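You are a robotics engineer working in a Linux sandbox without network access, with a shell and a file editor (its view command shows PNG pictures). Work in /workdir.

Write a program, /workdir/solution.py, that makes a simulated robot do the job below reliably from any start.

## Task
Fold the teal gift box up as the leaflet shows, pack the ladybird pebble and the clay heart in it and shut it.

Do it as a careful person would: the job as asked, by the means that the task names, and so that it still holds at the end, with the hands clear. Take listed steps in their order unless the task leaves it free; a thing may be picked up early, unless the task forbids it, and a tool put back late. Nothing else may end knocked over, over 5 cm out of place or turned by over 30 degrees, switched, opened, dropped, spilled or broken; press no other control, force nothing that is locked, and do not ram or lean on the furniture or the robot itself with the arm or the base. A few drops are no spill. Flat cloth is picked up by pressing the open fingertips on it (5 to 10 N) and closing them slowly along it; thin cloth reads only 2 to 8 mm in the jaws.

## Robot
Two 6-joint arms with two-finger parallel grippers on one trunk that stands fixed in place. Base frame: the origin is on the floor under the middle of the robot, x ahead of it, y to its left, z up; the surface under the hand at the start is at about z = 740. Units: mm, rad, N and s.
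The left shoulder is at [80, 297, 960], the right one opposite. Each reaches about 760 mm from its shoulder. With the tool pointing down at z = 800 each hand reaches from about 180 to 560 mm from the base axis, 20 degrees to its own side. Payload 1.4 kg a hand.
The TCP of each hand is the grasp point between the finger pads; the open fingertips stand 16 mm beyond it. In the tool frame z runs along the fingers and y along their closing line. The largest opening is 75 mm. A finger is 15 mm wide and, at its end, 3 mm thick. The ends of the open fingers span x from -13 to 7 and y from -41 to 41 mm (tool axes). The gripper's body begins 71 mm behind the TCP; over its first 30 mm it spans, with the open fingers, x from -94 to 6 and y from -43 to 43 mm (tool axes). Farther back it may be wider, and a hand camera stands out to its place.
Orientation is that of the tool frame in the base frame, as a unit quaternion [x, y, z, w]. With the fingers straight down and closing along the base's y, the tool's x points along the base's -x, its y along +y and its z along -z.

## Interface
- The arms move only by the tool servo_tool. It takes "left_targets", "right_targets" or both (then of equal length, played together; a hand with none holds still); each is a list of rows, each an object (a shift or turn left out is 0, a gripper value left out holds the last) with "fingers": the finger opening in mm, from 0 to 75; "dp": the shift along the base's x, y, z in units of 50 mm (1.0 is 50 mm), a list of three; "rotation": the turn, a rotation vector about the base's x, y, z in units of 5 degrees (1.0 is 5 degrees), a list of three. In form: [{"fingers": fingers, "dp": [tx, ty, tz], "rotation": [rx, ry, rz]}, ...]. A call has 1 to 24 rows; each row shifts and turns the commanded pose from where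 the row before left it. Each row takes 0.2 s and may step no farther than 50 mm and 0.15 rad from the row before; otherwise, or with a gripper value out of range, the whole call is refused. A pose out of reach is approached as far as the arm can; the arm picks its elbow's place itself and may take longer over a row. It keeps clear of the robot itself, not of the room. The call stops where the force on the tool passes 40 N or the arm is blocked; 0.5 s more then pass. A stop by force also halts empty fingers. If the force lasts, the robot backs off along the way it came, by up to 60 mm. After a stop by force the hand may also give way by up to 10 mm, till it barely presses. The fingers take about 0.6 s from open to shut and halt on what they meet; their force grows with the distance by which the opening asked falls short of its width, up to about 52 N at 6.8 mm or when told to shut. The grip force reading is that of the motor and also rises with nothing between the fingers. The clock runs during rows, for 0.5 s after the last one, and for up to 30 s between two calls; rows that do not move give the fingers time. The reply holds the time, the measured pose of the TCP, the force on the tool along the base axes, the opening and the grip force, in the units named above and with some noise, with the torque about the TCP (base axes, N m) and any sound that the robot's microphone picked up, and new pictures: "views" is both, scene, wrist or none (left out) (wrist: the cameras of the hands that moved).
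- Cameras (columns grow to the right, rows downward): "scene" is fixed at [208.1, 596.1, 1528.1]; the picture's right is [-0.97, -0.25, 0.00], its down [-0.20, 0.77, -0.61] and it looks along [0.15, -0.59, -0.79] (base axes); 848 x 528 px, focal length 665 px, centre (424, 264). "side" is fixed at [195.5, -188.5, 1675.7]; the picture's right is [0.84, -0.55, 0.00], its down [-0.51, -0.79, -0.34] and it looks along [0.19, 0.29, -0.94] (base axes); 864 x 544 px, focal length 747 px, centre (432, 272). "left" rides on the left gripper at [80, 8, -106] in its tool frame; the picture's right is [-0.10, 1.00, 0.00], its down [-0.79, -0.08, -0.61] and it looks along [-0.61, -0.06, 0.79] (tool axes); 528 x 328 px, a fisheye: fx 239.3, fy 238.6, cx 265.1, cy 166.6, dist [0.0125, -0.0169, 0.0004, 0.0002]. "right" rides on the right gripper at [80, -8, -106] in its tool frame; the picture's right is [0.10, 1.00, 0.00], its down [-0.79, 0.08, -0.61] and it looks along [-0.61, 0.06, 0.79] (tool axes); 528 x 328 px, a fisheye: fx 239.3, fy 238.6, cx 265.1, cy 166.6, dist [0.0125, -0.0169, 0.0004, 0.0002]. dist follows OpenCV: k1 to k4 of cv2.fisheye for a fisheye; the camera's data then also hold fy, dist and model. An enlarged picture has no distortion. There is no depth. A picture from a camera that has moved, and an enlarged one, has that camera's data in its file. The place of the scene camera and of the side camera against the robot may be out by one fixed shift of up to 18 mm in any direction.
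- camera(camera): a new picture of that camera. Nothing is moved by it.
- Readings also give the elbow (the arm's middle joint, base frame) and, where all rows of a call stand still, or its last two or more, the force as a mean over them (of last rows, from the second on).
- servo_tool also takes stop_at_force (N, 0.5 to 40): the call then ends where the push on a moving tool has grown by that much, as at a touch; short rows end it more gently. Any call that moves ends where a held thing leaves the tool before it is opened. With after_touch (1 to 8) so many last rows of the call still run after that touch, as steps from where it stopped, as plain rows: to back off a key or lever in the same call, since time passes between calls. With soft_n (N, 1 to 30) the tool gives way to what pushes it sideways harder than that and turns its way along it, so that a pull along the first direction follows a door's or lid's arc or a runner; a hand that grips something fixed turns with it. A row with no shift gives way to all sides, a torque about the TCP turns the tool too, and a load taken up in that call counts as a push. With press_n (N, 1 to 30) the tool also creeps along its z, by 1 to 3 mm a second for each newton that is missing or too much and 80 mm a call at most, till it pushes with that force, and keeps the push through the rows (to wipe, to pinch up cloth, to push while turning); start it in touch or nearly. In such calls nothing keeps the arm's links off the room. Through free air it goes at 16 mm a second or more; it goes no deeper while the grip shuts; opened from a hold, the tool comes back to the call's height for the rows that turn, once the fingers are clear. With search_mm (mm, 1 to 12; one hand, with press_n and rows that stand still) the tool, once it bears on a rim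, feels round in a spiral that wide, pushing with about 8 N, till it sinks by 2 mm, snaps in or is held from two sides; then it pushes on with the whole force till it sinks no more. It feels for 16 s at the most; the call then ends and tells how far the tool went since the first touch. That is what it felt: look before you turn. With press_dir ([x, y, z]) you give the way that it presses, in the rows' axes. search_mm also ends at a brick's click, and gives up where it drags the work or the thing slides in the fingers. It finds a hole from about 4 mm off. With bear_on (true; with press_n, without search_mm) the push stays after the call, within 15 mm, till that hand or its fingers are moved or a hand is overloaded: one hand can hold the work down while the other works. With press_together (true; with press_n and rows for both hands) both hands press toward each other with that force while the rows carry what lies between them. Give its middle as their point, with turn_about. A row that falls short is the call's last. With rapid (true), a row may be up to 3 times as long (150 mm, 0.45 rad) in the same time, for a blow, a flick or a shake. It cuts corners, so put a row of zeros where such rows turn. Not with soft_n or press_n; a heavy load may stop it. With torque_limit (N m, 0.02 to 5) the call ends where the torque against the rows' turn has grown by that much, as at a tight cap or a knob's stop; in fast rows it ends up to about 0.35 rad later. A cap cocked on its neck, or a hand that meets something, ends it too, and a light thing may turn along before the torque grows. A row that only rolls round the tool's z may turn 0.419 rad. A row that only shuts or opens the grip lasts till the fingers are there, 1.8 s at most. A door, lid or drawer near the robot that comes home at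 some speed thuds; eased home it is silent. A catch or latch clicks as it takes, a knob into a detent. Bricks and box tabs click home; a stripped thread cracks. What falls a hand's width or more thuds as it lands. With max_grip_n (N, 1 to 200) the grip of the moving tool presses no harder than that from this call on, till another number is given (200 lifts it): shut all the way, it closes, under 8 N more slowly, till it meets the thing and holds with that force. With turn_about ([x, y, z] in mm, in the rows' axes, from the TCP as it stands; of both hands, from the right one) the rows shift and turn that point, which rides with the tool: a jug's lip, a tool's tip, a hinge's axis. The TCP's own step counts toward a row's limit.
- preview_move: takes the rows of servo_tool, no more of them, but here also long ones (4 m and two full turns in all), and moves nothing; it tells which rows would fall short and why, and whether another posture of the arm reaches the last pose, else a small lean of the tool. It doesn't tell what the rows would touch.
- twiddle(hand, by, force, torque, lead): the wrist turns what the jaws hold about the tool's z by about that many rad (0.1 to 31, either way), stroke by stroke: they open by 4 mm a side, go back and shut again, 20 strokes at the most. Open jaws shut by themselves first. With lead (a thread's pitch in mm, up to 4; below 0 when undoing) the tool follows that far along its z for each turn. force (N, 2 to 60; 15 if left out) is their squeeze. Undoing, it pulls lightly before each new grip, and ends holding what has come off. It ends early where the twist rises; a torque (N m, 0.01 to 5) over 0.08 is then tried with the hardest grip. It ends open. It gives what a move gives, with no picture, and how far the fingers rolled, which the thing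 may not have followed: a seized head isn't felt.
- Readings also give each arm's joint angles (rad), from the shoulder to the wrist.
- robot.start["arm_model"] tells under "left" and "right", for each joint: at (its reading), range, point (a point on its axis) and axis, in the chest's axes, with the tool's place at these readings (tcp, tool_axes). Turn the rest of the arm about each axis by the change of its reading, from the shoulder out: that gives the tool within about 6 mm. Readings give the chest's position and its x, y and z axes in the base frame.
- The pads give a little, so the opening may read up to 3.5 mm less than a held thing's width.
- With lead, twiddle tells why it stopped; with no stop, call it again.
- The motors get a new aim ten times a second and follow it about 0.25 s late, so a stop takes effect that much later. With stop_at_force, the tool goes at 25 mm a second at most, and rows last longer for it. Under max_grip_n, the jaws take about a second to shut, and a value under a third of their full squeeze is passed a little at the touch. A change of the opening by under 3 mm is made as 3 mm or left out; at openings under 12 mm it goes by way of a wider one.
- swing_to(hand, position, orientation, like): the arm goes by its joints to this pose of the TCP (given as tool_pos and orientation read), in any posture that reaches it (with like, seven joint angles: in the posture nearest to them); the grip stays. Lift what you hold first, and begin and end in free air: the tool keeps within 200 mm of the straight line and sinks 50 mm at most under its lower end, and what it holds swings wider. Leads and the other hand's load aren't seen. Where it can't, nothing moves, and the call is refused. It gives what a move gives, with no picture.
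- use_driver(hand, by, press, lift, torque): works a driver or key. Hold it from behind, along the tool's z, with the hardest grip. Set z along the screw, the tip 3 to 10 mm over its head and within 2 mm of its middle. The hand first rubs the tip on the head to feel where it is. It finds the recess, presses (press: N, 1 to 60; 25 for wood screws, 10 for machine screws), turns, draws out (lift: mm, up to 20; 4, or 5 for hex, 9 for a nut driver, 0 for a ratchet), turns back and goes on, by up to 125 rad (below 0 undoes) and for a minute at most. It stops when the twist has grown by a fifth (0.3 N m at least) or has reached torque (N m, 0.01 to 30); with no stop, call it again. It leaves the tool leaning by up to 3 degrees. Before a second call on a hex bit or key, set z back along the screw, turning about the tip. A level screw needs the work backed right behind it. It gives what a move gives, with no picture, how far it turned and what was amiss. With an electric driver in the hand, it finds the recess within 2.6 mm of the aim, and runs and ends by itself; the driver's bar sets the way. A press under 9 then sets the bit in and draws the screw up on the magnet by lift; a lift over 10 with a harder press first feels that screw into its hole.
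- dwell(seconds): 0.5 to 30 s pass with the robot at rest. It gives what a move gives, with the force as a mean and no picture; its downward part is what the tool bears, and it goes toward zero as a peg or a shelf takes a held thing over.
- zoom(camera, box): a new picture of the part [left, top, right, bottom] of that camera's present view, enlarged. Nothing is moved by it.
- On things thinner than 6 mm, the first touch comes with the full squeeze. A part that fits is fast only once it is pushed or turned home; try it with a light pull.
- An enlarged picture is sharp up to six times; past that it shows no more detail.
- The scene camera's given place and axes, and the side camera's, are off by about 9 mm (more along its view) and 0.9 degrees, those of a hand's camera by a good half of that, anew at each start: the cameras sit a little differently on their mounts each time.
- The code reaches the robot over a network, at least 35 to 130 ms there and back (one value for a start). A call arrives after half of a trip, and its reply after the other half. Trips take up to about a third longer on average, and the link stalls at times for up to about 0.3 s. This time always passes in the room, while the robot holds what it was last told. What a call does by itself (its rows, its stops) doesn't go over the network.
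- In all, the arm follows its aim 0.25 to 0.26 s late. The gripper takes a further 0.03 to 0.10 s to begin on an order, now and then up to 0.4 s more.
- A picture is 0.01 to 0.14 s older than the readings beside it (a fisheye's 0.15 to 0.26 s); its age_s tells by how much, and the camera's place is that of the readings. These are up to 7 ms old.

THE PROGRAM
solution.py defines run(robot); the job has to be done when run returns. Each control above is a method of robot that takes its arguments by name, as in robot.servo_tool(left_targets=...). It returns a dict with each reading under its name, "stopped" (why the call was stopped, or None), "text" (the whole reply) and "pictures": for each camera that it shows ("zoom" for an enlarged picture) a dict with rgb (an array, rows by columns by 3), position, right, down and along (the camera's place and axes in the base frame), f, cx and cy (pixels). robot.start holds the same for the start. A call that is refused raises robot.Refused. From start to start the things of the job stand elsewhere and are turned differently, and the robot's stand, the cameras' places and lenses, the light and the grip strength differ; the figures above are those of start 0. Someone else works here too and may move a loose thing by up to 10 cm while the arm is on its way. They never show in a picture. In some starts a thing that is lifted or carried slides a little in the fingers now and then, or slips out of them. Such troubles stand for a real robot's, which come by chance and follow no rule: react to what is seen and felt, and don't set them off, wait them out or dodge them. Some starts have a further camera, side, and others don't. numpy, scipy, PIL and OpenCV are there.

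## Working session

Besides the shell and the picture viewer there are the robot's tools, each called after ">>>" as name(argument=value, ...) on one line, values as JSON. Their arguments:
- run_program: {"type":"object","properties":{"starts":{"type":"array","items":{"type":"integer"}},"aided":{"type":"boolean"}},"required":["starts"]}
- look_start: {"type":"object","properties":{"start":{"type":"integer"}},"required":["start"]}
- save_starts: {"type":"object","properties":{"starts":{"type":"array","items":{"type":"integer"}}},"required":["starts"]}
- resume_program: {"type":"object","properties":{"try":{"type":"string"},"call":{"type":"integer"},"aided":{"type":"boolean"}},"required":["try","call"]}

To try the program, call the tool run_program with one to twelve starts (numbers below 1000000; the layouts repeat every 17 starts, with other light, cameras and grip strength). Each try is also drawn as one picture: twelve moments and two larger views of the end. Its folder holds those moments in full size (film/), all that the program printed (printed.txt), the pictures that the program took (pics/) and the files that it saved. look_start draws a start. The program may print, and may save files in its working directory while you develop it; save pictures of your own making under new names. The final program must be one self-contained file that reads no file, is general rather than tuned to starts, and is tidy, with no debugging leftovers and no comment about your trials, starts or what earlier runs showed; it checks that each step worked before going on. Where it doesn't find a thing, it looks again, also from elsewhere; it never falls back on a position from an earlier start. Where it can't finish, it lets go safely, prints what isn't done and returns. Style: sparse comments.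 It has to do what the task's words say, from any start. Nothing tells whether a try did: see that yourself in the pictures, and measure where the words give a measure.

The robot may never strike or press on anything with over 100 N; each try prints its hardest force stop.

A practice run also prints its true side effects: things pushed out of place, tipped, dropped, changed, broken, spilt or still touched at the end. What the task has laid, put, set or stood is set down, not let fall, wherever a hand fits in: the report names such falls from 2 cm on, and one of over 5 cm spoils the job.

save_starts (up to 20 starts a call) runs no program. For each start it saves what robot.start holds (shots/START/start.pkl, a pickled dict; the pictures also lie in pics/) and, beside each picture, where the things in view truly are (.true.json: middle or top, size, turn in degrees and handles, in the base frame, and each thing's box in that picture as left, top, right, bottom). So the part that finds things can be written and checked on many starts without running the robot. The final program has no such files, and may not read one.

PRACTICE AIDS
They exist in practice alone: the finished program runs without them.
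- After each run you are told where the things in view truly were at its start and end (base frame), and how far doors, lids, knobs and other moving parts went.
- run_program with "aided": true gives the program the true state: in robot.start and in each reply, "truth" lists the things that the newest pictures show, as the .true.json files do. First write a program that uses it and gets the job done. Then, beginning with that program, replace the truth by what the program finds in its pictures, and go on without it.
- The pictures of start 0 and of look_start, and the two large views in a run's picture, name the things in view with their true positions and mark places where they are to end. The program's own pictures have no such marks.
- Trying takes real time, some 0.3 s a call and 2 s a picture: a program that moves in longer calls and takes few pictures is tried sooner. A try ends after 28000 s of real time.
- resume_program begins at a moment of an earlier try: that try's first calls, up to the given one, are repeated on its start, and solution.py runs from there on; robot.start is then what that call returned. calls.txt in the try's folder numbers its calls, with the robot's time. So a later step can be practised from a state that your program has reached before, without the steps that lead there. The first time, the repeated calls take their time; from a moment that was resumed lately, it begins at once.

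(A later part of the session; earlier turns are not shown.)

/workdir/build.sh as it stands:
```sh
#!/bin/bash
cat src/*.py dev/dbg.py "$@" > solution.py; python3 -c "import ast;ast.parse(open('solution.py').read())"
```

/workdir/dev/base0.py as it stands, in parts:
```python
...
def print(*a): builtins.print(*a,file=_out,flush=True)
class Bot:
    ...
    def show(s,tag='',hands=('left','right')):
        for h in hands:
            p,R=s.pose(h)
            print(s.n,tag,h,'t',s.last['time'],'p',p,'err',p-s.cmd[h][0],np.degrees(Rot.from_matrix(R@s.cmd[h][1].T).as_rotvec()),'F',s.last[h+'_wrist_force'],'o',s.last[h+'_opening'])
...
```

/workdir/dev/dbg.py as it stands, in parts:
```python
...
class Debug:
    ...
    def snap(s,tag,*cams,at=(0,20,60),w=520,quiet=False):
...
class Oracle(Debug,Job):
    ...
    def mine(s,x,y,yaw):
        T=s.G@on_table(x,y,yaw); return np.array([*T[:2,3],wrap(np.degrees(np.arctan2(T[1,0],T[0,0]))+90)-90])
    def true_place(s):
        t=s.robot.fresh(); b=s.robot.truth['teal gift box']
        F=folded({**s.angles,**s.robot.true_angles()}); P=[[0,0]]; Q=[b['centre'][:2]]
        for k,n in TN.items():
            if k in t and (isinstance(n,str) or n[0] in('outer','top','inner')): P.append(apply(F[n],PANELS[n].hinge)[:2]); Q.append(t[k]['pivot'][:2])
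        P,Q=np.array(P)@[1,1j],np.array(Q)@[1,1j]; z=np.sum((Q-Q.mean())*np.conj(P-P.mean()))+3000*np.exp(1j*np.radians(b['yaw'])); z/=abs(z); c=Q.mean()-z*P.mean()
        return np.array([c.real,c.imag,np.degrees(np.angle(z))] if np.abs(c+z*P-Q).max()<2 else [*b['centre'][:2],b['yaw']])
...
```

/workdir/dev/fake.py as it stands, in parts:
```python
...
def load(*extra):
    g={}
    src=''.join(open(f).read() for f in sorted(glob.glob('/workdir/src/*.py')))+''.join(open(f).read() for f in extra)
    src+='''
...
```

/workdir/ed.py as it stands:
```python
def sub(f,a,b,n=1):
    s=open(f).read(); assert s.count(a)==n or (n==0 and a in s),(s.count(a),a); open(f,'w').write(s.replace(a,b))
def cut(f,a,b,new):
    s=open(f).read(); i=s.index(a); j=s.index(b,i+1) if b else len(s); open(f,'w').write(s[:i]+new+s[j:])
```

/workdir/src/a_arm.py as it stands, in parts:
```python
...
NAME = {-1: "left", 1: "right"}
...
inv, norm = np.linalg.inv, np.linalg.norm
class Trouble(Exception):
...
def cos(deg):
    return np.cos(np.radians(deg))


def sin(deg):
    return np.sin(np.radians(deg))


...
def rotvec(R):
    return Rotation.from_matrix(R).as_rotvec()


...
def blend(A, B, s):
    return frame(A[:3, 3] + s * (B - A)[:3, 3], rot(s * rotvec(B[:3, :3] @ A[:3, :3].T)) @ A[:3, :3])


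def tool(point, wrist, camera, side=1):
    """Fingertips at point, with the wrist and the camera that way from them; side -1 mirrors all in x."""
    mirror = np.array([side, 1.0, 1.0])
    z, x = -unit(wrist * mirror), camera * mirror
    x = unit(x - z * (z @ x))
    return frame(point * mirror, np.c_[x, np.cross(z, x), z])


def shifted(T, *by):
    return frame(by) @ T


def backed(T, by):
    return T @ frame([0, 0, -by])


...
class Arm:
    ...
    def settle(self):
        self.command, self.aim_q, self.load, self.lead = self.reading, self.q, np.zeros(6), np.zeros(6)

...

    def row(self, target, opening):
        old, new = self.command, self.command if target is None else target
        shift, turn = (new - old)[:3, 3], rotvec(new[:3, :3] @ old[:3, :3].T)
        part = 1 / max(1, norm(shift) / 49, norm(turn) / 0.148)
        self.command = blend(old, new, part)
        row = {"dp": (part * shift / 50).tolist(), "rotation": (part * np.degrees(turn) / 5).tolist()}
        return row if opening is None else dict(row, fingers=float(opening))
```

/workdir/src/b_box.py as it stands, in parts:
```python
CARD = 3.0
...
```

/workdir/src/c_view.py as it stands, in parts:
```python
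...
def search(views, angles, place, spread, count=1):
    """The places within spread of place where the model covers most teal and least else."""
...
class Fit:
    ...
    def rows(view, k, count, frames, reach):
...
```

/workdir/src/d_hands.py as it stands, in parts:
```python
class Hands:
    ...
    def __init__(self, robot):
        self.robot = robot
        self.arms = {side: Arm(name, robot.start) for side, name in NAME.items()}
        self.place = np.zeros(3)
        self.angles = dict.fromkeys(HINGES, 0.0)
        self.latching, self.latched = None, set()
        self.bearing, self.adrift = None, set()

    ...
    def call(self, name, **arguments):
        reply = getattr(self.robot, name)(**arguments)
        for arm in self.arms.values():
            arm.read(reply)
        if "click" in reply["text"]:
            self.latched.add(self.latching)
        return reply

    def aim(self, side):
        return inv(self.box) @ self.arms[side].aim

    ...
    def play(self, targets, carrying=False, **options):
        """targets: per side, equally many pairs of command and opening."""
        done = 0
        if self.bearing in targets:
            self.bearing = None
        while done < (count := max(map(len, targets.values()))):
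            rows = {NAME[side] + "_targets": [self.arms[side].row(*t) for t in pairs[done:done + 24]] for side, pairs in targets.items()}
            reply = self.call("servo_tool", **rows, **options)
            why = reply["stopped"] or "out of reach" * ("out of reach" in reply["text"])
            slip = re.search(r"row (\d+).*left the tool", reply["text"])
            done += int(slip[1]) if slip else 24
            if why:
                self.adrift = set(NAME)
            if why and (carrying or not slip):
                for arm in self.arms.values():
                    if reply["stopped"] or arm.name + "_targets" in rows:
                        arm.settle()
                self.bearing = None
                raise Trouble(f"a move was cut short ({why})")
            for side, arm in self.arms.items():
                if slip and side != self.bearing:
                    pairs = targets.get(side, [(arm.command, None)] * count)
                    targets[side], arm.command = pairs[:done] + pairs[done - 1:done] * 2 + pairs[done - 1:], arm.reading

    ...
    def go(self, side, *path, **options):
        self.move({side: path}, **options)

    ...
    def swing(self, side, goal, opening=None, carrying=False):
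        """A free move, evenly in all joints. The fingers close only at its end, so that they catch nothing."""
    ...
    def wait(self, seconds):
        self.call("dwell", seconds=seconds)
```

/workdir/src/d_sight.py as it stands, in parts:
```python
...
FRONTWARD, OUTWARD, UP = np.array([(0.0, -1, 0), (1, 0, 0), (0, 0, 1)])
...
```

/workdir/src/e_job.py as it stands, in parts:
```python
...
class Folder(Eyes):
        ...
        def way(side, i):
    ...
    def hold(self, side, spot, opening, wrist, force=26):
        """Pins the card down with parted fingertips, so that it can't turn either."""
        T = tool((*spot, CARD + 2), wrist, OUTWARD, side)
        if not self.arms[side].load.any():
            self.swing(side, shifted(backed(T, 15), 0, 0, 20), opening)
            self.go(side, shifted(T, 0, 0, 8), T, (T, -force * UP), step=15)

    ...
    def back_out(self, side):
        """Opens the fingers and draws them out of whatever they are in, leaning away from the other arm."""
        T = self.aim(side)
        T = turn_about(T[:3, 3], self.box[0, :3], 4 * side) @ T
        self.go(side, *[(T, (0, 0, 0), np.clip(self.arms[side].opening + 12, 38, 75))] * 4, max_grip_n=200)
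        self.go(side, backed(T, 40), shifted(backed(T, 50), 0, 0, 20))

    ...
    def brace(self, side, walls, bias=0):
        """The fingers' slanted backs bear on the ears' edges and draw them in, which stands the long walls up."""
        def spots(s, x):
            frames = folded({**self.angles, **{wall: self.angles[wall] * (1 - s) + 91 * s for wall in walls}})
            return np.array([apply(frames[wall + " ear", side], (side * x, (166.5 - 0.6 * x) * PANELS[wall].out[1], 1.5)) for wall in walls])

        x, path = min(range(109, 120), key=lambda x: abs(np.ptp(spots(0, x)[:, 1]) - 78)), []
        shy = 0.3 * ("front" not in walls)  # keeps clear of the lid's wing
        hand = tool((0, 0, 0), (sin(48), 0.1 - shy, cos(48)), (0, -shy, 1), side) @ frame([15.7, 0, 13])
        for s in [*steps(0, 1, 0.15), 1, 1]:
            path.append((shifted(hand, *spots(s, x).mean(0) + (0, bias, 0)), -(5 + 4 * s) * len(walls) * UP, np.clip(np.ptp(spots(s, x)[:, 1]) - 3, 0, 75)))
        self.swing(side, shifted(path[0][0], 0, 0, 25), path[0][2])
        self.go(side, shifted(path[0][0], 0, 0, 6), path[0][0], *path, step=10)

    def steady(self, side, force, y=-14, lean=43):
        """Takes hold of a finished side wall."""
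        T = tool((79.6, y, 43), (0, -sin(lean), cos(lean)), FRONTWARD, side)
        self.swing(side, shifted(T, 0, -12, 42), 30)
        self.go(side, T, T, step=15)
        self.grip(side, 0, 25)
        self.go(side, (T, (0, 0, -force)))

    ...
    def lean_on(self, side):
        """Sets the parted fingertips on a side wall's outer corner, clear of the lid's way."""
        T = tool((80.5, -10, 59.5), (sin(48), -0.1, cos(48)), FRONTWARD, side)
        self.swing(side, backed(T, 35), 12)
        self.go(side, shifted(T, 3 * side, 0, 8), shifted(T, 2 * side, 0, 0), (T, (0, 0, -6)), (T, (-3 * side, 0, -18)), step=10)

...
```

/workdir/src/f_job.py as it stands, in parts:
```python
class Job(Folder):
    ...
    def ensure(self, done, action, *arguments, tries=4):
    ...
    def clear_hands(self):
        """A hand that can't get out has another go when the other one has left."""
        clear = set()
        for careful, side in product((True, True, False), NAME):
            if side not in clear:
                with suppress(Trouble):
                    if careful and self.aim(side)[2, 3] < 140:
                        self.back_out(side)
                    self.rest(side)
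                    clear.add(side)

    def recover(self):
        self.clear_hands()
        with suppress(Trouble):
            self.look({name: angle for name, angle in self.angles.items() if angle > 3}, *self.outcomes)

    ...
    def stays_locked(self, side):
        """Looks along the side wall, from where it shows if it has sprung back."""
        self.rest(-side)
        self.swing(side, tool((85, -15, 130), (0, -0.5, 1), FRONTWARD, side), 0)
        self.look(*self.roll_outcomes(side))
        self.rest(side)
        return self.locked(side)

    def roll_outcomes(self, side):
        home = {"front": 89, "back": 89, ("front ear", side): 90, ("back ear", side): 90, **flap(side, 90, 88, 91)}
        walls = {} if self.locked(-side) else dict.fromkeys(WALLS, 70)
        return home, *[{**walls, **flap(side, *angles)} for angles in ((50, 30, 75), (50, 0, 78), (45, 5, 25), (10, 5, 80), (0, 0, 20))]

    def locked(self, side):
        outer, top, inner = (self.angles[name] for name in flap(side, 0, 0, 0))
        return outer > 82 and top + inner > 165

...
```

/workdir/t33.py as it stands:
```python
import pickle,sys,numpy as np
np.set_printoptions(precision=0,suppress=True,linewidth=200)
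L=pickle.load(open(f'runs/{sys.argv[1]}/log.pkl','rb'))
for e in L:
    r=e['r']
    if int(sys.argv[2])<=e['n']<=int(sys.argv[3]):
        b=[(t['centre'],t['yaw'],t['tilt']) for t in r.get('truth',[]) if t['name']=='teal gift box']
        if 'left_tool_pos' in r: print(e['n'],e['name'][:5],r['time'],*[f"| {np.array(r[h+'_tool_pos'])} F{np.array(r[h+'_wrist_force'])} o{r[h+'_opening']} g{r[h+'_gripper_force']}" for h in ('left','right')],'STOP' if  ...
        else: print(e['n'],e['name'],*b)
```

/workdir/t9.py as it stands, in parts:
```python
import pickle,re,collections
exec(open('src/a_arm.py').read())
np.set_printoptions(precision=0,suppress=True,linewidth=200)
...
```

View /workdir/v/m.png

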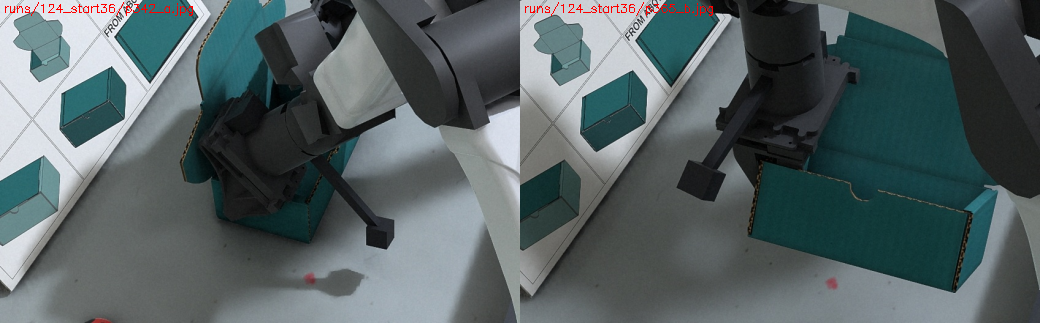

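```bash
cd /workdir; cat > e_tmp.py <<'EOF'
from ed import *
cut('src/a_arm.py','    def row(self, target, opening):',None,'''    def rows(self, pairs):
        self.trail = [self.command]
        for target, opening in pairs:
            old, new = self.command, self.command if target is None else target
            shift, turn = (new - old)[:3, 3], rotvec(new[:3, :3] @ old[:3, :3].T)
            part = 1 / max(1, norm(shift) / 49, norm(turn) / 0.148)
            self.command = blend(old, new, part)
            self.trail.append(self.command)
            row = {"dp": (part * shift / 50).tolist(), "rotation": (part * np.degrees(turn) / 5).tolist()}
            yield row if opening is None else dict(row, fingers=float(opening))

    def fall_short(self, row, by):
        """Unlike a stop, a row that falls short leaves the command where it had got to."""
        old, new = self.trail[row - 1:row + 1]
        self.settle()
        self.command = blend(new, old, min(1, by / (0.1 + norm((new - old)[:3, 3]))))
''')
cut('src/d_hands.py','            rows = {NAME[side] + "_targets"','            for side, arm in self.arms.items():\n                if slip and','''            rows = {NAME[side] + "_targets": list(self.arms[side].rows(pairs[done:done + 24])) for side, pairs in targets.items()}
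            reply = self.call("servo_tool", **rows, **options)
            slip = re.search(r"row (\\d+).*left the tool", reply["text"])
            short = re.search(r"out of reach.*\\(row (\\d+): (.*); short by ([\\d.]+)", reply["text"])
            done += int(slip[1]) if slip else 24
            if reply["stopped"] or short:
                self.adrift = set(NAME)
            if reply["stopped"] and (carrying or not slip):
                for arm in self.arms.values():
                    arm.settle()
                self.bearing = None
                raise Trouble(f"a move was cut short ({reply['stopped']})")
            if short and not slip:
                for side in targets:
                    self.arms[side].fall_short(int(short[1]), float(short[3]))
                raise Trouble(f"a move fell short ({short[2]})")
''')
sub('src/d_hands.py','self.bearing, self.adrift = None, set()','self.holder, self.bearing, self.adrift = 1, None, set()')
sub('src/f_job.py','''        """A hand that can't get out has another go when the other one has left."""''','''        """The hand that holds the box leaves last, unless it is in the other one's way."""''')
sub('src/f_job.py','product((True, True, False), NAME)','product((True, True, False), (-self.holder, self.holder))')
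sub('src/e_job.py','''        T = tool((*spot, CARD + 2), wrist, OUTWARD, side)
''','''        T, self.holder = tool((*spot, CARD + 2), wrist, OUTWARD, side), side
''')
sub('src/e_job.py','''        T = tool((79.6, y, 43), (0, -sin(lean), cos(lean)), FRONTWARD, side)
''','''        T, self.holder = tool((79.6, y, 43), (0, -sin(lean), cos(lean)), FRONTWARD, side), side
''')
sub('src/e_job.py','''        T = tool((80.5, -10, 59.5), (sin(48), -0.1, cos(48)), FRONTWARD, side)
''','''        T, self.holder = tool((80.5, -10, 59.5), (sin(48), -0.1, cos(48)), FRONTWARD, side), side
''')
sub('src/e_job.py','''        self.swing(side, shifted(path[0][0], 0, 0, 25), path[0][2])
        self.go(side, shifted(path[0][0], 0, 0, 6), path[0][0], *path, step=10)
''','''        self.holder = side
        self.swing(side, shifted(path[0][0], 0, 0, 25), path[0][2])
        self.go(side, shifted(path[0][0], 0, 0, 6), path[0][0], *path, step=10)
''')
sub('src/e_job.py','shifted(backed(T, 50), 0, 0, 20))','shifted(backed(T, 50), 0, 0, 40))')
EOF
python3 e_tmp.py; rm e_tmp.py; sed -n 28,62p src/d_hands.py; grep -ho "hand out of reach.*" runs/*/out.txt | sed 's/[0-9.]\+/N/g' | sort | uniq -c | sort -rn | head -20
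```

```text
    def pose(self, side):
        return inv(self.box) @ self.arms[side].pose

    def play(self, targets, carrying=False, **options):
        """targets: per side, equally many pairs of command and opening."""
        done = 0
        if self.bearing in targets:
            self.bearing = None
        while done < (count := max(map(len, targets.values()))):
            rows = {NAME[side] + "_targets": list(self.arms[side].rows(pairs[done:done + 24])) for side, pairs in targets.items()}
            reply = self.call("servo_tool", **rows, **options)
            slip = re.search(r"row (\d+).*left the tool", reply["text"])
            short = re.search(r"out of reach.*\(row (\d+): (.*); short by ([\d.]+)", reply["text"])
            done += int(slip[1]) if slip else 24
            if reply["stopped"] or short:
                self.adrift = set(NAME)
            if reply["stopped"] and (carrying or not slip):
                for arm in self.arms.values():
                    arm.settle()
                self.bearing = None
                raise Trouble(f"a move was cut short ({reply['stopped']})")
            if short and not slip:
                for side in targets:
                    self.arms[side].fall_short(int(short[1]), float(short[3]))
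                raise Trouble(f"a move fell short ({short[2]})")
            for side, arm in self.arms.items():
                if slip and side != self.bearing:
                    pairs = targets.get(side, [(arm.command, None)] * count)
                    targets[side], arm.command = pairs[:done] + pairs[done - 1:done] * 2 + pairs[done - 1:], arm.reading

    def move(self, paths, step=25, **options):
        """paths: per side, poses or (pose, load) or (pose, load, opening); the hands keep in step."""
        targets = {side: [] for side in paths}
        for k in range(max(map(len, paths.values()))):
     12 hand out of reach, approached as far as the arm can: row N (row N: the arm would meet the other arm; short by N mm and N rad)
      2 hand out of reach, approached as far as the arm can: row N (row N: the arm would meet the robot's body; short by N mm and N rad)
      1 hand out of reach, approached as far as the arm can: row N (row N: joint N at its end (N is at the shoulder); short by N mm and N rad)
```

```bash
cd /workdir; cat > e_tmp.py <<'EOF'
from ed import *
sub('src/d_hands.py',r'''r"out of reach.*\(row (\d+): (.*); short by ([\d.]+)"''',r'''r"out of reach.*?row (\d+)(?:.*short by ([\d.]+))?"''')
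sub('src/d_hands.py','fall_short(int(short[1]), float(short[3]))','fall_short(int(short[1]), float(short[2] or 50))')
sub('src/d_hands.py','raise Trouble(f"a move fell short ({short[2]})")','raise Trouble("a move was out of reach")')
EOF
python3 e_tmp.py; rm e_tmp.py
cat > dev/x3.py <<'EOF'
def main(j):
    j.wait(0.5); j.snap('a')
    j.bearing=None; j.adrift=set(NAME); j.holder=1
    j.place=j.mine(*j.true_place())
    for h,a in j.arms.items():
        a.settle(); T=a.pose; a.command=a.target(T,np.r_[-5*UP,np.cross(85*T[:3,2],5*UP)*(h<0)])
    j.show('a',-1,1)
    j.latching=-1; j.outcomes=j.roll_outcomes(-1)
    try: j.go(-1,(shifted(j.aim(-1),5,0,0),(0,0,-4)))
    except Trouble as e: print(e)
    j.recover(); j.show('b',-1,1); j.snap('b')
    j.ensure(lambda: j.locked(-1) and j.stays_locked(-1), j.lock_side, -1)
    j.latching=None
    j.ensure(lambda: j.latching and j.stays_locked(1), j.lock_side, 1)
    j.snap('end')
EOF
./build.sh runs/117_start36/mark_lockright1.txt dev/x3.py
```

```text
(no output)
```

>>> resume_program(try="116_start36", call=368, aided=true)

```text
start 36: the program ran to its end; ended at 859 s after 108 calls; force stops 0; side effects: gift box left side is still touched; gift box left inner is still touched; picture: runs/125_start36/film.png
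truly, at the start (base frame, mm): teal gift box middle [276.0, 8.0, 741.0], turned -94.0 degrees; ladybird pebble middle [392.0, 143.0, 751.0], turned 69.0 degrees; teal gift box inside top [280.0, 8.0, 743.0], turned -94.0 degrees; clay heart middle [447.0, -345.0, 748.0], turned -122.0 degrees; teal gift box right wall top middle [266.0, -139.0, 741.0], turned to -0.0 degrees (shut 90.0, open 0.0); teal gift box right outer wall middle [268.0, -106.0, 741.0], turned to -0.0 degrees (shut 90.0, open 0.0); teal gift box right inner wall middle [263.0, -172.0, 741.0], turned to -0.0 degrees (shut 90.0, open 0.0); teal gift box right back ear middle [347.0, -99.0, 741.0], turned to 0.0 degrees (shut 90.0, open 0.0); teal gift box left outer wall middle [284.0, 122.0, 741.0], turned to -0.0 degrees (shut 90.0, open 0.0); teal gift box left front ear middle [205.0, 115.0, 741.0], turned to -0.0 degrees (shut 90.0, open 0.0); teal gift box left wall top middle [287.0, 156.0, 741.0], turned to -0.0 degrees (shut 90.0, open 0.0); teal gift box right front ear middle [191.0, -87.0, 741.0], turned to -0.0 degrees (shut 90.0, open 0.0); teal gift box right lid wing middle [426.0, -97.0, 741.0], turned to 0.0 degrees (shut 90.0, open 0.0); teal gift box front wall middle [197.0, 14.0, 741.0], turned to 0.0 degrees (shut 90.0, open 0.0); teal gift box left inner wall middle [289.0, 188.0, 741.0], turned to -0.0 degrees (shut 90.0, open 0.0); teal gift box left back ear middle [361.0, 104.0, 741.0], turned to 0.0 degrees (shut 90.0, open 0.0)
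truly, at the end (base frame, mm): teal gift box middle [296.0, 217.0, 948.0], turned -180.0 degrees; ladybird pebble middle [523.0, 246.0, 751.0], turned 147.0 degrees; clay heart middle [505.0, -299.0, 748.0], turned 166.0 degrees; teal gift box left outer wall middle [379.0, 196.0, 969.0], turned to 90.4 degrees (shut 90.0, open 0.0); teal gift box left inner wall middle [373.0, 194.0, 972.0], turned to 119.7 degrees (shut 90.0, open 0.0); teal gift box left wall top middle [376.0, 174.0, 993.0], turned to 59.9 degrees (shut 90.0, open 0.0); teal gift box left front ear middle [376.0, 218.0, 987.0], turned to 89.9 degrees (shut 90.0, open 0.0); teal gift box back wall middle [296.0, 160.0, 936.0], turned to 88.7 degrees (shut 90.0, open 0.0); teal gift box left lid wing middle [391.0, 104.0, 989.0], turned to -1.4 degrees (shut 90.0, open 0.0); teal gift box front wall middle [296.0, 232.0, 1004.0], turned to 89.6 degrees (shut 90.0, open 0.0); teal gift box lid middle [296.0, 104.0, 991.0], turned to -1.6 degrees (shut 90.0, open 0.0); teal gift box right inner wall middle [220.0, 196.0, 971.0], turned to 89.0 degrees (shut 90.0, open 0.0); teal gift box right outer wall middle [213.0, 196.0, 971.0], turned to 89.5 degrees (shut 90.0, open 0.0); teal gift box right wall top middle [216.0, 175.0, 993.0], turned to 90.3 degrees (shut 90.0, open 0.0); teal gift box right front ear middle [216.0, 217.0, 989.0], turned to 89.4 degrees (shut 90.0, open 0.0); teal gift box tuck flap middle [297.0, 51.0, 1042.0], turned to -0.0 degrees (shut 90.0, open 0.0)
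truly, parts that move: teal gift box right wall top turns from 90 (shut) to 0 (open) degrees: -0 at the start, -0 to 91.9 on the way, 90.3 at the end; teal gift box right outer wall turns from 90 (shut) to 0 (open) degrees: -0 at the start, -0 to 89.9 on the way, 89.5 at the end; teal gift box right inner wall turns from 90 (shut) to 0 (open) degrees: -0 at the start, -0 to 89 on the way, 89 at the end; teal gift box right back ear turns from 90 (shut) to 0 (open) degrees: 0 at the start, 0 to 89.5 on the way, 89.4 at the end; teal gift box left outer wall turns from 90 (shut) to 0 (open) degrees: -0 at the start, -0 to 90.5 on the way, 90.4 at the end; teal gift box left front ear turns from 90 (shut) to 0 (open) degrees: -0 at the start, -0 to 90 on the way, 89.9 at the end; teal gift box left wall top turns from 90 (shut) to 0 (open) degrees: -0 at the start, -0 to 71 on the way, 59.9 at the end; teal gift box right front ear turns from 90 (shut) to 0 (open) degrees: -0 at the start, -0 to 89.5 on the way, 89.4 at the end
```

```bash
cd /workdir; cp bak/solution_116.py solution.py; cut -c1-200 runs/125_start36/out.txt; python3 t33.py 125_start36 340 354
```

```text
342   a [430.0, -10.0, 742.0] -90.0 0 lid=-2 feL=90 oL=90 tL=71 iL=109 tR=92 iR=89
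   # 342 a L p [-80.6  31.7  13.4] err [0. 0. 0.] F [-2.1  0.3  8.3] o 12.9 g 5.1
   # 342 a R p [ 78.3 -14.4  44.5] err [0. 0. 0.] F [1.9 0.9 2.7] o 9.0 g 26.7
  >> 343 left hand out of reach, approached as far as the arm can: row 1 (row 1: the arm would meet the other arm; short by 8.0 mm and 0.017 rad)
a move was out of reach
  >> 344 left hand out of reach, approached as far as the arm can: row 1 (row 1: the arm would meet the other arm; short by 21.0 mm and 0.105 rad)
364 recover [ 290.8  217.8 -179.4] tilt 43 lid=-2 feL=90 oL=90 tL=59 iL=121 tR=90 iR=89 | err [136.2 135.8  90.1] lid=3 feL=10 oL=-90 tL=-58 iL=-97 tR=-2 iR=2 sh 0.06 FAIL BAD
   # 364 b L p [-196.6  -53.8  198.4] err [ 0.4  0.9 -1.6] F [-0.7  0.8 -2.1] o 8.1 g 53.9
   # 364 b R p [182.7 -59.6 199.5] err [-0.2 -0.5 -0.5] F [ 0.7  0.9 -2.9] o 0.0 g 40.7
365   b [296.0, 216.0, 950.0] -180.0 43 lid=-2 feL=90 oL=90 tL=59 iL=121 tR=90 iR=89
381 lock_side [ 289.8  217.8 -179.4] tilt 43 lid=-2 feL=90 beL=90 oL=90 tL=59 iL=121 tR=90 iR=89 | err [137.2 135.8  90.1] lid=3 feL=10 beL=8 oL=-90 tL=-59 iL=-97 tR=-2 iR=2 sh 0.01 FAIL BAD
trouble: the box isn't to be made out
398 recover [ 289.7  219.8 -179.4] tilt 43 lid=-2 feL=90 oL=90 tL=60 iL=120 tR=90 iR=89 | err [137.3 133.8  90.1] lid=3 feL=10 oL=-90 tL=-59 iL=-96 wR=3 tR=-2 iR=2 sh 0.02 FAIL BAD
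414 lock_side [ 289.7  219.8 -179.4] tilt 43 lid=-2 feL=90 beL=90 oL=90 tL=60 iL=120 tR=90 iR=89 | err [137.3 133.8  90.1] lid=3 feL=10 beL=8 oL=-90 tL=-59 iL=-96 tR=-2 iR=2 sh 0.01 FAIL BAD
trouble: the box isn't to be made out
431 recover [ 290.7  218.8 -179.4] tilt 43 lid=-2 feL=90 oL=90 tL=60 iL=120 tR=90 iR=89 | err [136.3 134.8  90.1] lid=3 feL=10 oL=-90 tL=-60 iL=-96 tR=-2 iR=2 sh 0.02 FAIL BAD
447 lock_side [ 290.7  218.8 -179.4] tilt 43 lid=-2 feL=90 beL=90 oL=90 tL=60 iL=120 tR=90 iR=89 | err [136.3 134.8  90.1] lid=3 feL=10 beL=8 oL=-90 tL=-60 iL=-96 tR=-2 iR=2 sh 0.01 FAIL BAD
trouble: the box isn't to be made out
ABORT
340 dwell 719.7 | [448.  58. 776.] F[0. 2. 8.] o12.9 g5.1 | [407. -87. 796.] F[ 1. -2.  3.] o9.0 g26.7  ([430.0, -10.0, 742.0], -90.0, 0)
341 camera ([430.0, -10.0, 742.0], -90.0, 0)
342 zoom ([430.0, -10.0, 742.0], -90.0, 0)
343 servo 720.6 | [448.  58. 776.] F[0. 2. 9.] o12.9 g5.4 | [407. -87. 796.] F[ 1. -2.  3.] o9.0 g27.0  ([430.0, -10.0, 742.0], -90.0, 0)
344 servo 721.4 | [448.  55. 776.] F[ 2. -2.  7.] o37.8 g0.0 | [406. -84. 796.] F[ 0. -1.  4.] o9.0 g26.7  ([428.0, -6.0, 741.0], -90.0, 0)
345 servo 723.0 | [448.  55. 776.] F[ 1. -2.  7.] o37.8 g0.1 | [406. -80. 796.] F[ 1.  1. -2.] o38.1 g0.1  ([428.0, -6.0, 742.0], -90.0, 0)
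346 servo 724.4 | [448.  55. 776.] F[ 2. -2.  8.] o37.8 g0.1 | [374. -81. 874.] F[ 0. -2. -2.] o38.1 g0.1  ([428.0, -6.0, 742.0], -90.0, 0)
347 servo 727.0 | [447.  55. 776.] F[ 2. -2.  7.] o37.8 g0.8 | [ 382. -238.  908.] F[-4.  1. -1.] o0.0 g40.4  ([428.0, -6.0, 742.0], -90.0, 0)
348 swing 727.8 | [447.  55. 776.] F[ 2. -2.  7.] o37.8 g0.4 | [ 381. -247.  904.] F[-5.  1. -1.] o0.0 g40.5  ([428.0, -6.0, 742.0], -90.0, 0)
349 servo 729.1 | [448.  60. 777.] F[ 2. -3.  2.] o49.8 g0.1 | [ 381. -246.  904.] F[-3.  1.  0.] o0.0 g40.1  ([428.0, -3.0, 753.0], -89.0, 8)
350 servo 730.5 | [393.  69. 829.] F[-0. -0. -5.] o50.4 g2.3 | [ 381. -246.  904.] F[-3.  1.  0.] o0.0 g40.5  ([373.0, 25.0, 778.0], -91.0, 12)
351 servo 733.3 | [369. 257. 886.] F[ 1. -0. -3.] o8.4 g54.5 | [ 381. -246.  904.] F[-2.  1.  0.] o0.0 g40.5  ([334.0, 182.0, 912.0], -94.0, 45)
352 swing 734.1 | [382. 246. 899.] F[-2.  1. -3.] o8.1 g54.3 | [ 381. -246.  904.] F[-3.  1. -0.] o0.0 g40.7  ([353.0, 171.0, 928.0], -89.0, 45)
353 dwell 735.2 | [382. 246. 899.] F[ 0.  0. -2.] o8.1 g53.5 | [ 381. -246.  904.] F[-3.  0.  0.] o0.0 g41.0  ([353.0, 171.0, 928.0], -89.0, 45)
354 zoom ([353.0, 171.0, 928.0], -89.0, 45)
```

```bash
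cd /workdir; python3 - <<'EOF'
import pickle
for run in ('124','125'):
  for e in pickle.load(open(f'runs/{run}_start36/log.pkl','rb')):
    if 342<=e['n']<=351: print(run,e['n'],{t['name'][14:]:t['now'] for t in e['r'].get('truth',[]) if 'now' in t and ('left' in t['name'] and 'wall' in t['name'] or t['name'].endswith(('front wall','back wall')))})
EOF
ls runs/125_start36/film; cat src/b_box.py | head -60
```

```text
124 342 {'left outer wall': 90.4, 'left inner wall': 109.1, 'left wall top': 71.0, 'back wall': 89.0, 'front wall': 89.6}
124 343 {'left inner wall': 84.9, 'left outer wall': 87.8, 'left wall top': 68.6, 'back wall': 88.9, 'front wall': 89.6}
124 344 {'left outer wall': 89.0, 'left inner wall': 107.0, 'left wall top': 57.4, 'front wall': 86.4}
124 345 {'left outer wall': 88.9, 'left inner wall': 106.8, 'left wall top': 56.4, 'front wall': 87.0, 'back wall': 88.9}
124 346 {'left outer wall': 88.8, 'left inner wall': 107.5, 'left wall top': 53.2, 'front wall': 88.0}
124 347 {'left outer wall': 88.8, 'left inner wall': 107.1, 'left wall top': 53.2, 'front wall': 88.1, 'back wall': 88.9}
124 348 {'left outer wall': 88.7, 'left inner wall': 107.0, 'left wall top': 53.2, 'front wall': 88.1, 'back wall': 88.9}
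124 349 {'left inner wall': 93.9, 'left outer wall': 86.2, 'left wall top': 48.7, 'front wall': 88.1, 'back wall': 89.0}
124 350 {'left inner wall': 93.0, 'left outer wall': 84.8, 'left wall top': 43.3, 'front wall': 88.1, 'back wall': 89.0}
124 351 {'left outer wall': 90.5, 'left inner wall': 121.6, 'left wall top': 57.9, 'front wall': 88.1, 'back wall': 89.0}
125 342 {'left outer wall': 90.4, 'left inner wall': 109.1, 'left wall top': 71.0, 'back wall': 89.0, 'front wall': 89.6}
125 343 {'left outer wall': 90.4, 'left inner wall': 109.1, 'left wall top': 71.0, 'back wall': 89.0, 'front wall': 89.6}
125 344 {'left inner wall': 93.5, 'left outer wall': 88.3, 'left wall top': 65.1, 'back wall': 88.9, 'front wall': 89.6}
125 345 {'left inner wall': 93.4, 'left outer wall': 88.3, 'left wall top': 65.2, 'back wall': 88.9, 'front wall': 89.6}
125 346 {'left inner wall': 93.3, 'left outer wall': 88.3, 'left wall top': 65.2, 'back wall': 88.9, 'front wall': 89.6}
125 347 {'left inner wall': 93.2, 'left outer wall': 88.3, 'left wall top': 65.4, 'back wall': 88.9, 'front wall': 89.6}
125 348 {'left inner wall': 93.2, 'left outer wall': 88.3, 'left wall top': 65.4, 'back wall': 88.9, 'front wall': 89.6}
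125 349 {'left outer wall': 87.2, 'left inner wall': 87.7, 'left wall top': 61.0, 'back wall': 88.9, 'front wall': 89.6}
125 350 {'left inner wall': 90.3, 'left outer wall': 83.8, 'left wall top': 42.8, 'back wall': 88.8, 'front wall': 89.6}
125 351 {'left outer wall': 90.5, 'left inner wall': 122.2, 'left wall top': 57.2, 'back wall': 88.6, 'front wall': 89.6}
00_718s.png
01_718s.png
02_720s.png
03_720s.png
04_760s.png
05_760s.png
06_800s.png
07_800s.png
08_847s.png
09_847s.png
10_859s.png
11_859s.png


CARD = 3.0
PIVOT = np.array([0.0, 37, 0])  # the flat blank needs least room to turn about this point
CORNER = [(47.5 + 20 * cos(a), 241 + 20 * sin(a)) for a in (0, 30, 60, 90)]

# The flat blank, x along its length and y toward the lid. name: parent, hinge point, way out from it, outline.
MIDDLE = {
    "base": (None, (0, 0), (0, 1), [(83, -49), (83, 49)]),
    "front": ("base", (0, -49), (0, -1), [(80, -110), (80, -49)]),
    "back": ("base", (0, 49), (0, 1), [(80, 49), (80, 110)]),
    "lid": ("back", (0, 110), (0, 1), [(72.3, 110), (72.3, 204.3)]),
    "tuck": ("lid", (0, 204.3), (0, 1), [(67.5, 204.3), *CORNER]),
}
PAIRED = {
    "front ear": ("front", (80, 0), (1, 0), [(80, -108.3), (100, -106.5), (125, -91.5), (125, -52.5), (80, -52.5)]),
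    "back ear": ("back", (80, 0), (1, 0), [(80, 52.5), (125, 52.5), (125, 91.5), (100, 106.5), (80, 108.3)]),
    "wing": ("lid", (72.3, 0), (1, 0), [(72.3, 112.5), (92, 119.5), (101, 126), (113, 138), (124.3, 153), (124.3, 181), (72.3, 199.6)]),
    "outer": ("base", (83, 0), (1, 0), [(83, -50.6), (144.2, -50.6), (144.2, 50.6), (83, 50.6)]),
    "top": ("outer", (144.2, 0), (1, 0), [(144.2, -46.5), (151, -46.3), (151, 46.3), (144.2, 46.5)]),
    "inner": ("top", (151, 0), (1, 0), [(151, -46.3), (210.7, -43.8), (210.7, 43.8), (151, 46.3)]),
}


class Panel:
    def __init__(self, parent, hinge, out, outline):
        self.parent, self.outline = parent, np.array(outline, float)
        self.hinge, self.out = np.array([*hinge, CARD / 2]), np.array([*out, 0.0])
        self.axis = np.cross(self.out, [0, 0, 1])
        self.normals = unit(np.roll(self.outline, -1, 0) - self.outline)[:, ::-1] * (1, -1)

    def finish(self, children):
        """Sets up the solid's bounding planes, which of them are teal, and points along its edges."""
        middles = (self.outline + np.roll(self.outline, -1, 0)) / 2
        creases = np.any([np.abs((middles - p.hinge[:2]) @ p.out[:2]) < 0.1 for p in (self, *children)], 0)
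        sides = np.c_[self.normals, np.zeros(len(middles)), -np.sum(self.normals * middles, 1)]
        self.planes, self.teal = np.r_[sides, [(0, 0, 1, -CARD), (0, 0, -1, 0)]], np.r_[creases, True, True]
        self.corners = np.c_[self.outline, np.full(len(middles), CARD / 2)]
        self.middle = self.corners.mean(0)
        self.radius = norm(self.corners - self.middle, axis=1).max() + 1
        edges = zip(self.outline, np.roll(self.outline, -1, 0) - self.outline, self.normals)
        self.rim = np.array([(*a + s * unit(d), z, *n, 0) for a, d, n in edges for s in np.arange(2, norm(d) - 1, 4) for z in (0, CARD)])
        grid = np.array(list(product(range(-200, 201, 16), range(-104, 261, 16), [CARD / 2])))
        self.dots = grid[self.beyond(grid) < 0]

    def beyond(self, P):
        return (P[..., :2] @ self.normals.T - np.sum(self.normals * self.outline, 1)).max(-1)

    def distance(self, P):
        return np.hypot(np.maximum(self.beyond(P), 0), P[..., 2] - CARD / 2)


def make_panels():
    panels = {name: Panel(*spec[:3], spec[3] + [(-x, y) for x, y in spec[3][::-1]]) for name, spec in MIDDLE.items()}
    for side in NAME:
        for name, (parent, hinge, _, outline) in PAIRED.items():
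            parent = (parent, side) if parent in PAIRED else parent
            panels[name, side] = Panel(parent, (side * hinge[0], 0), (side, 0), [(side * x, y) for x, y in outline[::side]])
    for name, panel in panels.items():
        panel.finish([child for child in panels.values() if child.parent == name])
```

```bash
cd /workdir; python3 - <<'EOF'
from ed import *
sub('src/e_job.py','np.clip(self.arms[side].opening + 12, 38, 75)','75 if self.arms[side].opening > 5 else 20')
EOF
./build.sh runs/117_start36/mark_lockright1.txt dev/x3.py
```

```text
(no output)
```

>>> resume_program(try="116_start36", call=368, aided=true)

```text
start 36: the program ran to its end; ended at 1004 s after 165 calls; force stops 0; side effects: none; picture: runs/126_start36/film.png
truly, at the start (base frame, mm): teal gift box middle [276.0, 8.0, 741.0], turned -94.0 degrees; ladybird pebble middle [392.0, 143.0, 751.0], turned 69.0 degrees; teal gift box inside top [280.0, 8.0, 743.0], turned -94.0 degrees; clay heart middle [447.0, -345.0, 748.0], turned -122.0 degrees; teal gift box right wall top middle [266.0, -139.0, 741.0], turned to -0.0 degrees (shut 90.0, open 0.0); teal gift box right outer wall middle [268.0, -106.0, 741.0], turned to -0.0 degrees (shut 90.0, open 0.0); teal gift box right inner wall middle [263.0, -172.0, 741.0], turned to -0.0 degrees (shut 90.0, open 0.0); teal gift box right back ear middle [347.0, -99.0, 741.0], turned to 0.0 degrees (shut 90.0, open 0.0); teal gift box left outer wall middle [284.0, 122.0, 741.0], turned to -0.0 degrees (shut 90.0, open 0.0); teal gift box left front ear middle [205.0, 115.0, 741.0], turned to -0.0 degrees (shut 90.0, open 0.0); teal gift box left wall top middle [287.0, 156.0, 741.0], turned to -0.0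 degrees (shut 90.0, open 0.0); teal gift box right front ear middle [191.0, -87.0, 741.0], turned to -0.0 degrees (shut 90.0, open 0.0); teal gift box right lid wing middle [426.0, -97.0, 741.0], turned to 0.0 degrees (shut 90.0, open 0.0); teal gift box front wall middle [197.0, 14.0, 741.0], turned to 0.0 degrees (shut 90.0, open 0.0); teal gift box left inner wall middle [289.0, 188.0, 741.0], turned to -0.0 degrees (shut 90.0, open 0.0); teal gift box left back ear middle [361.0, 104.0, 741.0], turned to 0.0 degrees (shut 90.0, open 0.0)
truly, at the end (base frame, mm): teal gift box middle [437.0, -8.0, 741.0], turned -93.0 degrees; ladybird pebble middle [523.0, 246.0, 751.0], turned 147.0 degrees; teal gift box inside top [441.0, -8.0, 743.0], turned -93.0 degrees; clay heart middle [505.0, -299.0, 748.0], turned 166.0 degrees; teal gift box right lid wing middle [481.0, -105.0, 850.0], turned to -0.4 degrees (shut 90.0, open 0.0); teal gift box right wall top middle [432.0, -88.0, 803.0], turned to 86.7 degrees (shut 90.0, open 0.0); teal gift box left lid wing middle [492.0, 83.0, 850.0], turned to -1.3 degrees (shut 90.0, open 0.0); teal gift box left wall top middle [441.0, 72.0, 802.0], turned to 92.9 degrees (shut 90.0, open 0.0); teal gift box right outer wall middle [432.0, -91.0, 772.0], turned to 89.5 degrees (shut 90.0, open 0.0); teal gift box left outer wall middle [441.0, 75.0, 772.0], turned to 89.6 degrees (shut 90.0, open 0.0); teal gift box left inner wall middle [441.0, 68.0, 772.0], turned to 86.4 degrees (shut 90.0, open 0.0); teal gift box tuck flap middle [487.0, -11.0, 924.0], turned to 0.0 degrees (shut 90.0, open 0.0); teal gift box lid middle [486.0, -11.0, 850.0], turned to -0.2 degrees (shut 90.0, open 0.0); teal gift box front wall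 middle [388.0, -5.0, 772.0], turned to 89.6 degrees (shut 90.0, open 0.0); teal gift box back wall middle [486.0, -11.0, 772.0], turned to 89.6 degrees (shut 90.0, open 0.0); pink two-by-three brick middle [424.0, -535.0, 752.0], turned -88.0 degrees
truly, parts that move: teal gift box right wall top turns from 90 (shut) to 0 (open) degrees: -0 at the start, -0 to 91.9 on the way, 86.7 at the end; teal gift box right outer wall turns from 90 (shut) to 0 (open) degrees: -0 at the start, -0 to 90 on the way, 89.5 at the end; teal gift box right inner wall turns from 90 (shut) to 0 (open) degrees: -0 at the start, -0 to 93.9 on the way, 92.6 at the end; teal gift box right back ear turns from 90 (shut) to 0 (open) degrees: 0 at the start, 0 to 89.5 on the way, 89.4 at the end; teal gift box left outer wall turns from 90 (shut) to 0 (open) degrees: -0 at the start, -0 to 90.4 on the way, 89.6 at the end; teal gift box left front ear turns from 90 (shut) to 0 (open) degrees: -0 at the start, -0 to 90 on the way, 89.4 at the end; teal gift box left wall top turns from 90 (shut) to 0 (open) degrees: -0 at the start, -0 to 94.8 on the way, 92.9 at the end; teal gift box right front ear turns from 90 (shut) to 0 (open) degrees: -0 at the start, -0 to 89.5 on the way, 89.4 at the end
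```

```bash
cd /workdir; cp bak/solution_116.py solution.py; cut -c1-200 runs/126_start36/out.txt; python3 t33.py 126_start36 343 353
```

```text
342   a [430.0, -10.0, 742.0] -90.0 0 lid=-2 feL=90 oL=90 tL=71 iL=109 tR=92 iR=89
   # 342 a L p [-80.6  31.7  13.4] err [0. 0. 0.] F [-2.1  0.3  8.3] o 12.9 g 5.1
   # 342 a R p [ 78.3 -14.4  44.5] err [0. 0. 0.] F [1.9 0.9 2.7] o 9.0 g 26.7
  >> 343 left hand out of reach, approached as far as the arm can: row 1 (row 1: the arm would meet the other arm; short by 8.0 mm and 0.017 rad)
a move was out of reach
  >> 344 left hand out of reach, approached as far as the arm can: row 1 (row 1: the arm would meet the other arm; short by 21.0 mm and 0.105 rad)
  >> 346 right hand out of reach, approached as far as the arm can: row 1 (row 1: the arm would meet the other arm; short by 12.0 mm and 0.0 rad)
  >> 348 left hand out of reach, approached as far as the arm can: row 4 (row 4: the arm would meet the other arm; short by 20.0 mm and 0.0 rad)
361 recover [388.2  50.2 -93.1] feL=89 beL=88 oL=40 tL=32 iL=58 tR=90 | err [ 2.6 -1.2 -0.4] front=-10 lid=2 feL=8 beL=10 oL=2 tL=-7 iL=12 wR=3 tR=8 sh 0.85  BAD
   # 361 b L p [-191.8  -23.8  148.6] err [-1.8 -1.5 -1.3] F [ 0.2 -0.4 -1.7] o 0.0 g 37.5
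   # 361 b R p [287.4   7.3 152.1] err [-1.7  0.6  2.1] F [-1.  -2.2  0. ] o 0.0 g 40.3
362   b [392.0, 47.0, 741.0] -94.0 0 front=89 feL=89 beL=88 oL=40 tL=32 iL=58 tR=90
378 push [419.5   2.7 -88.7] feL=89 beL=88 oL=41 tL=32 iL=58 oR=90 tR=89 | err [ 1.7 -0.5 -0.3] lid=2 feL=8 beL=10 tL=-7 iL=12 wR=3 oR=-2 tR=9 sh 0.89  BAD
387 lock_side [419.7   3.7 -88.7] front=89 feL=89 beL=88 tL=32 iL=58 oR=90 tR=89 iR=91 | err [ 0.4 -0.3 -0.2] front=-10 back=-2 lid=2 feL=8 beL=10 tL=-8 iL=11 wR=2 oR=-2 tR=8 iR=-2 sh 0.82  BAD
   # 390 roll L p [-71.9  31.8  20.1] err [ 2.1 -0.2  2.1] F [-4.1 -2.   2. ] o 28.0 g 0.3
392   roll [423.0, 1.0, 741.0] -89.0 0 front=89 back=89 feL=89 beL=89 oL=89 tL=53 iL=106 oR=90 tR=89 iR=91
  >> 394 heard: click
   # 395 latch L p [-79.   29.1   7.7] err [-2.6 -2.9 -5.3] F [ 3.5  1.7 18.4] o 12.9 g 0.1
396   latch [424.0, 0.0, 741.0] -90.0 0 front=89 back=89 feL=89 oL=90 tL=84 iL=95 oR=90 tR=90 iR=91
417 lock_side [421.    6.7 -88.7] front=89 back=89 feL=89 oL=90 tL=92 iL=88 oR=90 tR=88 iR=92 | err [-0.9 -3.3 -0.1] front=-10 back=-2 lid=2 feL=7 oL=-48 tL=-68 iL=-19 wR=2 oR=-2 tR=9 iR=-4 sh 0.25 FA
trouble: the box isn't to be made out
426 recover [411.1  10.  -92. ] front=89 back=89 beL=89 oL=90 tL=92 iL=88 oR=90 tR=87 iR=93 | err [ 2.  -0.2 -0.1] lid=2 beL=2 oL=-19 tL=-68 iL=-19 wR=2 tR=12 iR=-4 sh 0.80  BAD
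435 lock_side [411.   11.1 -91.8] feL=89 oL=90 tL=92 iL=88 tR=86 iR=94 | err [2.2 0.4 0. ] lid=2 feL=7 oL=-19 tL=-68 iL=-19 wR=2 tR=12 iR=-5 sh 0.68  BAD
   # 437 roll L p [-74.4  32.7  19.2] err [-0.4  0.7  1.2] F [-4.7 -2.8  1.5] o 27.7 g 0.1
439   roll [414.0, 8.0, 742.0] -92.0 0 lid=-3 feL=90 oL=90 tL=92 iL=88 iR=94
   # 442 latch L p [-80.4  27.5   5.7] err [-2.9 -4.5 -7.3] F [ 2.7  3.4 18.4] o 11.5 g 0.1
443   latch [414.0, 8.0, 741.0] -93.0 0 lid=-3 feL=89 oL=90 tL=94 iL=86 iR=93
   # 445 latch L p [-80.   25.9   4.1] err [ 3.8 -6.1 -8.9] F [-2.9 -3.3 25.3] o 12.9 g 7.5
446   latch [414.0, 8.0, 741.0] -93.0 0 lid=-4 feL=90 oL=90 tL=94 iL=86 iR=93
  >> 447 stopped in row 21 (left hand): the held thing left the tool; the commanded pose is now the measured one
   # 448 latch L p [-79.1  26.1   1.5] err [ -1.7  -5.9 -11.5] F [ 2.8  2.4 25.5] o 11.5 g 0.0
449   latch [416.0, 8.0, 741.0] -93.0 0 lid=-2 feL=89 oL=90 tL=94 iL=86 iR=93
   # 451 latch L p [-79.4  22.7  -1.8] err [  4.4  -9.3 -14.8] F [-2.8 -1.9 29.7] o 12.6 g 5.2
452   latch [416.0, 8.0, 741.0] -93.0 0 lid=-3 feL=90 oL=90 tL=94 iL=86 iR=93
  >> 453 stopped in row 23 (left hand): the held thing left the tool; the commanded pose is now the measured one
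   # 454 latch L p [-78.9  25.4  -1.1] err [ -1.4  -6.6 -14.1] F [ 2.2  2.2 30.4] o 11.8 g 1.0
455   latch [416.0, 7.0, 741.0] -93.0 0 lid=-2 feL=90 oL=90 tL=94 iL=86 iR=92
   # 457 latch L p [-78.2  22.8  -3. ] err [  5.6  -9.2 -16. ] F [-3.3 -3.4 33.2] o 12.9 g 7.1
458   latch [416.0, 7.0, 741.0] -93.0 0 lid=-4 feL=90 oL=90 tL=94 iL=86 iR=92
  >> 460 stopped in row 3 (left hand): the held thing left the tool; the commanded pose is now the measured one
   # 461 latch L p [-78.4  25.1  -1.7] err [ -1.   -6.9 -14.7] F [ 2.3  0.3 32.7] o 11.8 g 0.7
462   latch [416.0, 7.0, 741.0] -93.0 0 lid=-2 feL=90 oL=90 tL=94 iL=86 iR=92
   # 464 latch L p [-78.2  23.   -3.7] err [  5.6  -9.  -16.7] F [-2.  -3.9 37.1] o 12.9 g 5.9
465   latch [416.0, 7.0, 741.0] -93.0 0 lid=-4 feL=90 oL=90 tL=94 iL=86 iR=92
  >> 467 stopped in row 7 (left hand): the held thing left the tool; the commanded pose is now the measured one
   # 468 latch L p [-76.2  27.4  -2. ] err [  1.3  -4.6 -15. ] F [ 2.2  1.  34.5] o 11.8 g 0.9
469   latch [418.0, 6.0, 742.0] -94.0 0 lid=-2 feL=90 oL=90 tL=94 iL=86 iR=92
   # 471 latch L p [-76.4  25.1  -3.8] err [  7.4  -6.9 -16.8] F [-4.  -4.1 37.9] o 13.4 g 8.9
472   latch [418.0, 6.0, 742.0] -94.0 0 lid=-4 feL=90 oL=90 tL=95 iL=86 iR=92
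  >> 473 stopped in row 5 (left hand): the held thing left the tool; the commanded pose is now the measured one
494 lock_side [439.8  16.2 -96.4] tilt 9 feL=89 oL=90 tL=93 iL=86 tR=87 iR=93 | err [-26.5  -4.7   4.7] lid=2 feL=7 oL=-19 tL=-69 iL=-18 wR=2 tR=12 iR=-4 sh 0.12 FAIL BAD
trouble: the box isn't to be made out
504 recover [433.7  -4.8 -92.6] beL=90 oL=90 tL=93 iL=86 tR=87 iR=93 | err [ 2.2 -0.1 -0.1] lid=2 beL=-13 oL=4 tL=-53 iL=5 wR=2 tR=13 iR=-5 sh 0.88  BAD
TROUBLE the box isn't to be made out
343 servo 720.6 | [448.  58. 776.] F[0. 2. 9.] o12.9 g5.4 | [407. -87. 796.] F[ 1. -2.  3.] o9.0 g27.0  ([430.0, -10.0, 742.0], -90.0, 0)
344 servo 721.4 | [445.  57. 773.] F[ 2. -1.  6.] o74.5 g0.0 | [406. -83. 796.] F[ 0. -1.  4.] o9.0 g27.0  ([427.0, -5.0, 741.0], -89.0, 0)
345 servo 723.0 | [445.  57. 773.] F[ 1. -1.  6.] o74.5 g0.2 | [407. -80. 796.] F[ 2.  2. -2.] o75.0 g0.1  ([427.0, -5.0, 741.0], -90.0, 0)
346 servo 723.7 | [445.  57. 773.] F[ 1. -1.  7.] o74.5 g0.1 | [404. -79. 806.] F[ 4.  2. -1.] o75.0 g0.1  ([427.0, -5.0, 741.0], -90.0, 0)
347 servo 725.1 | [446.  58. 774.] F[ 4. -3.  2.] o74.5 g0.0 | [404. -79. 805.] F[ 2.  0. -3.] o75.0 g0.0  ([426.0, -5.0, 744.0], -90.0, 2)
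348 servo 726.5 | [396.  68. 810.] F[ 1. -0. -2.] o74.5 g0.1 | [404. -79. 805.] F[ 3.  1. -1.] o75.0 g0.1  ([407.0, -3.0, 741.0], -85.0, 0)
349 servo 727.9 | [396.  68. 810.] F[ 1. -0. -2.] o74.5 g0.0 | [404. -70. 807.] F[ 2.  1. -1.] o75.0 g0.1  ([407.0, -3.0, 741.0], -85.0, 0)
350 servo 729.2 | [396.  68. 810.] F[ 1. -0. -3.] o74.5 g0.0 | [372. -78. 884.] F[ 3.  2. -2.] o75.0 g0.3  ([407.0, -3.0, 741.0], -85.0, 0)
351 servo 732.5 | [396.  68. 810.] F[ 0.  0. -3.] o74.5 g0.1 | [ 382. -238.  908.] F[-4.  0. -0.] o0.0 g40.9  ([407.0, -3.0, 741.0], -85.0, 0)
352 swing 733.3 | [396.  68. 810.] F[ 0. -0. -1.] o74.5 g0.0 | [ 381. -246.  904.] F[-1.  1.  0.] o0.0 g40.1  ([407.0, -3.0, 741.0], -85.0, 0)
353 servo 738.3 | [366. 254. 886.] F[-2. -0. -2.] o0.0 g37.0 | [ 381. -246.  904.] F[-2.  0.  0.] o0.0 g40.5  ([392.0, 47.0, 741.0], -94.0, 0)
```

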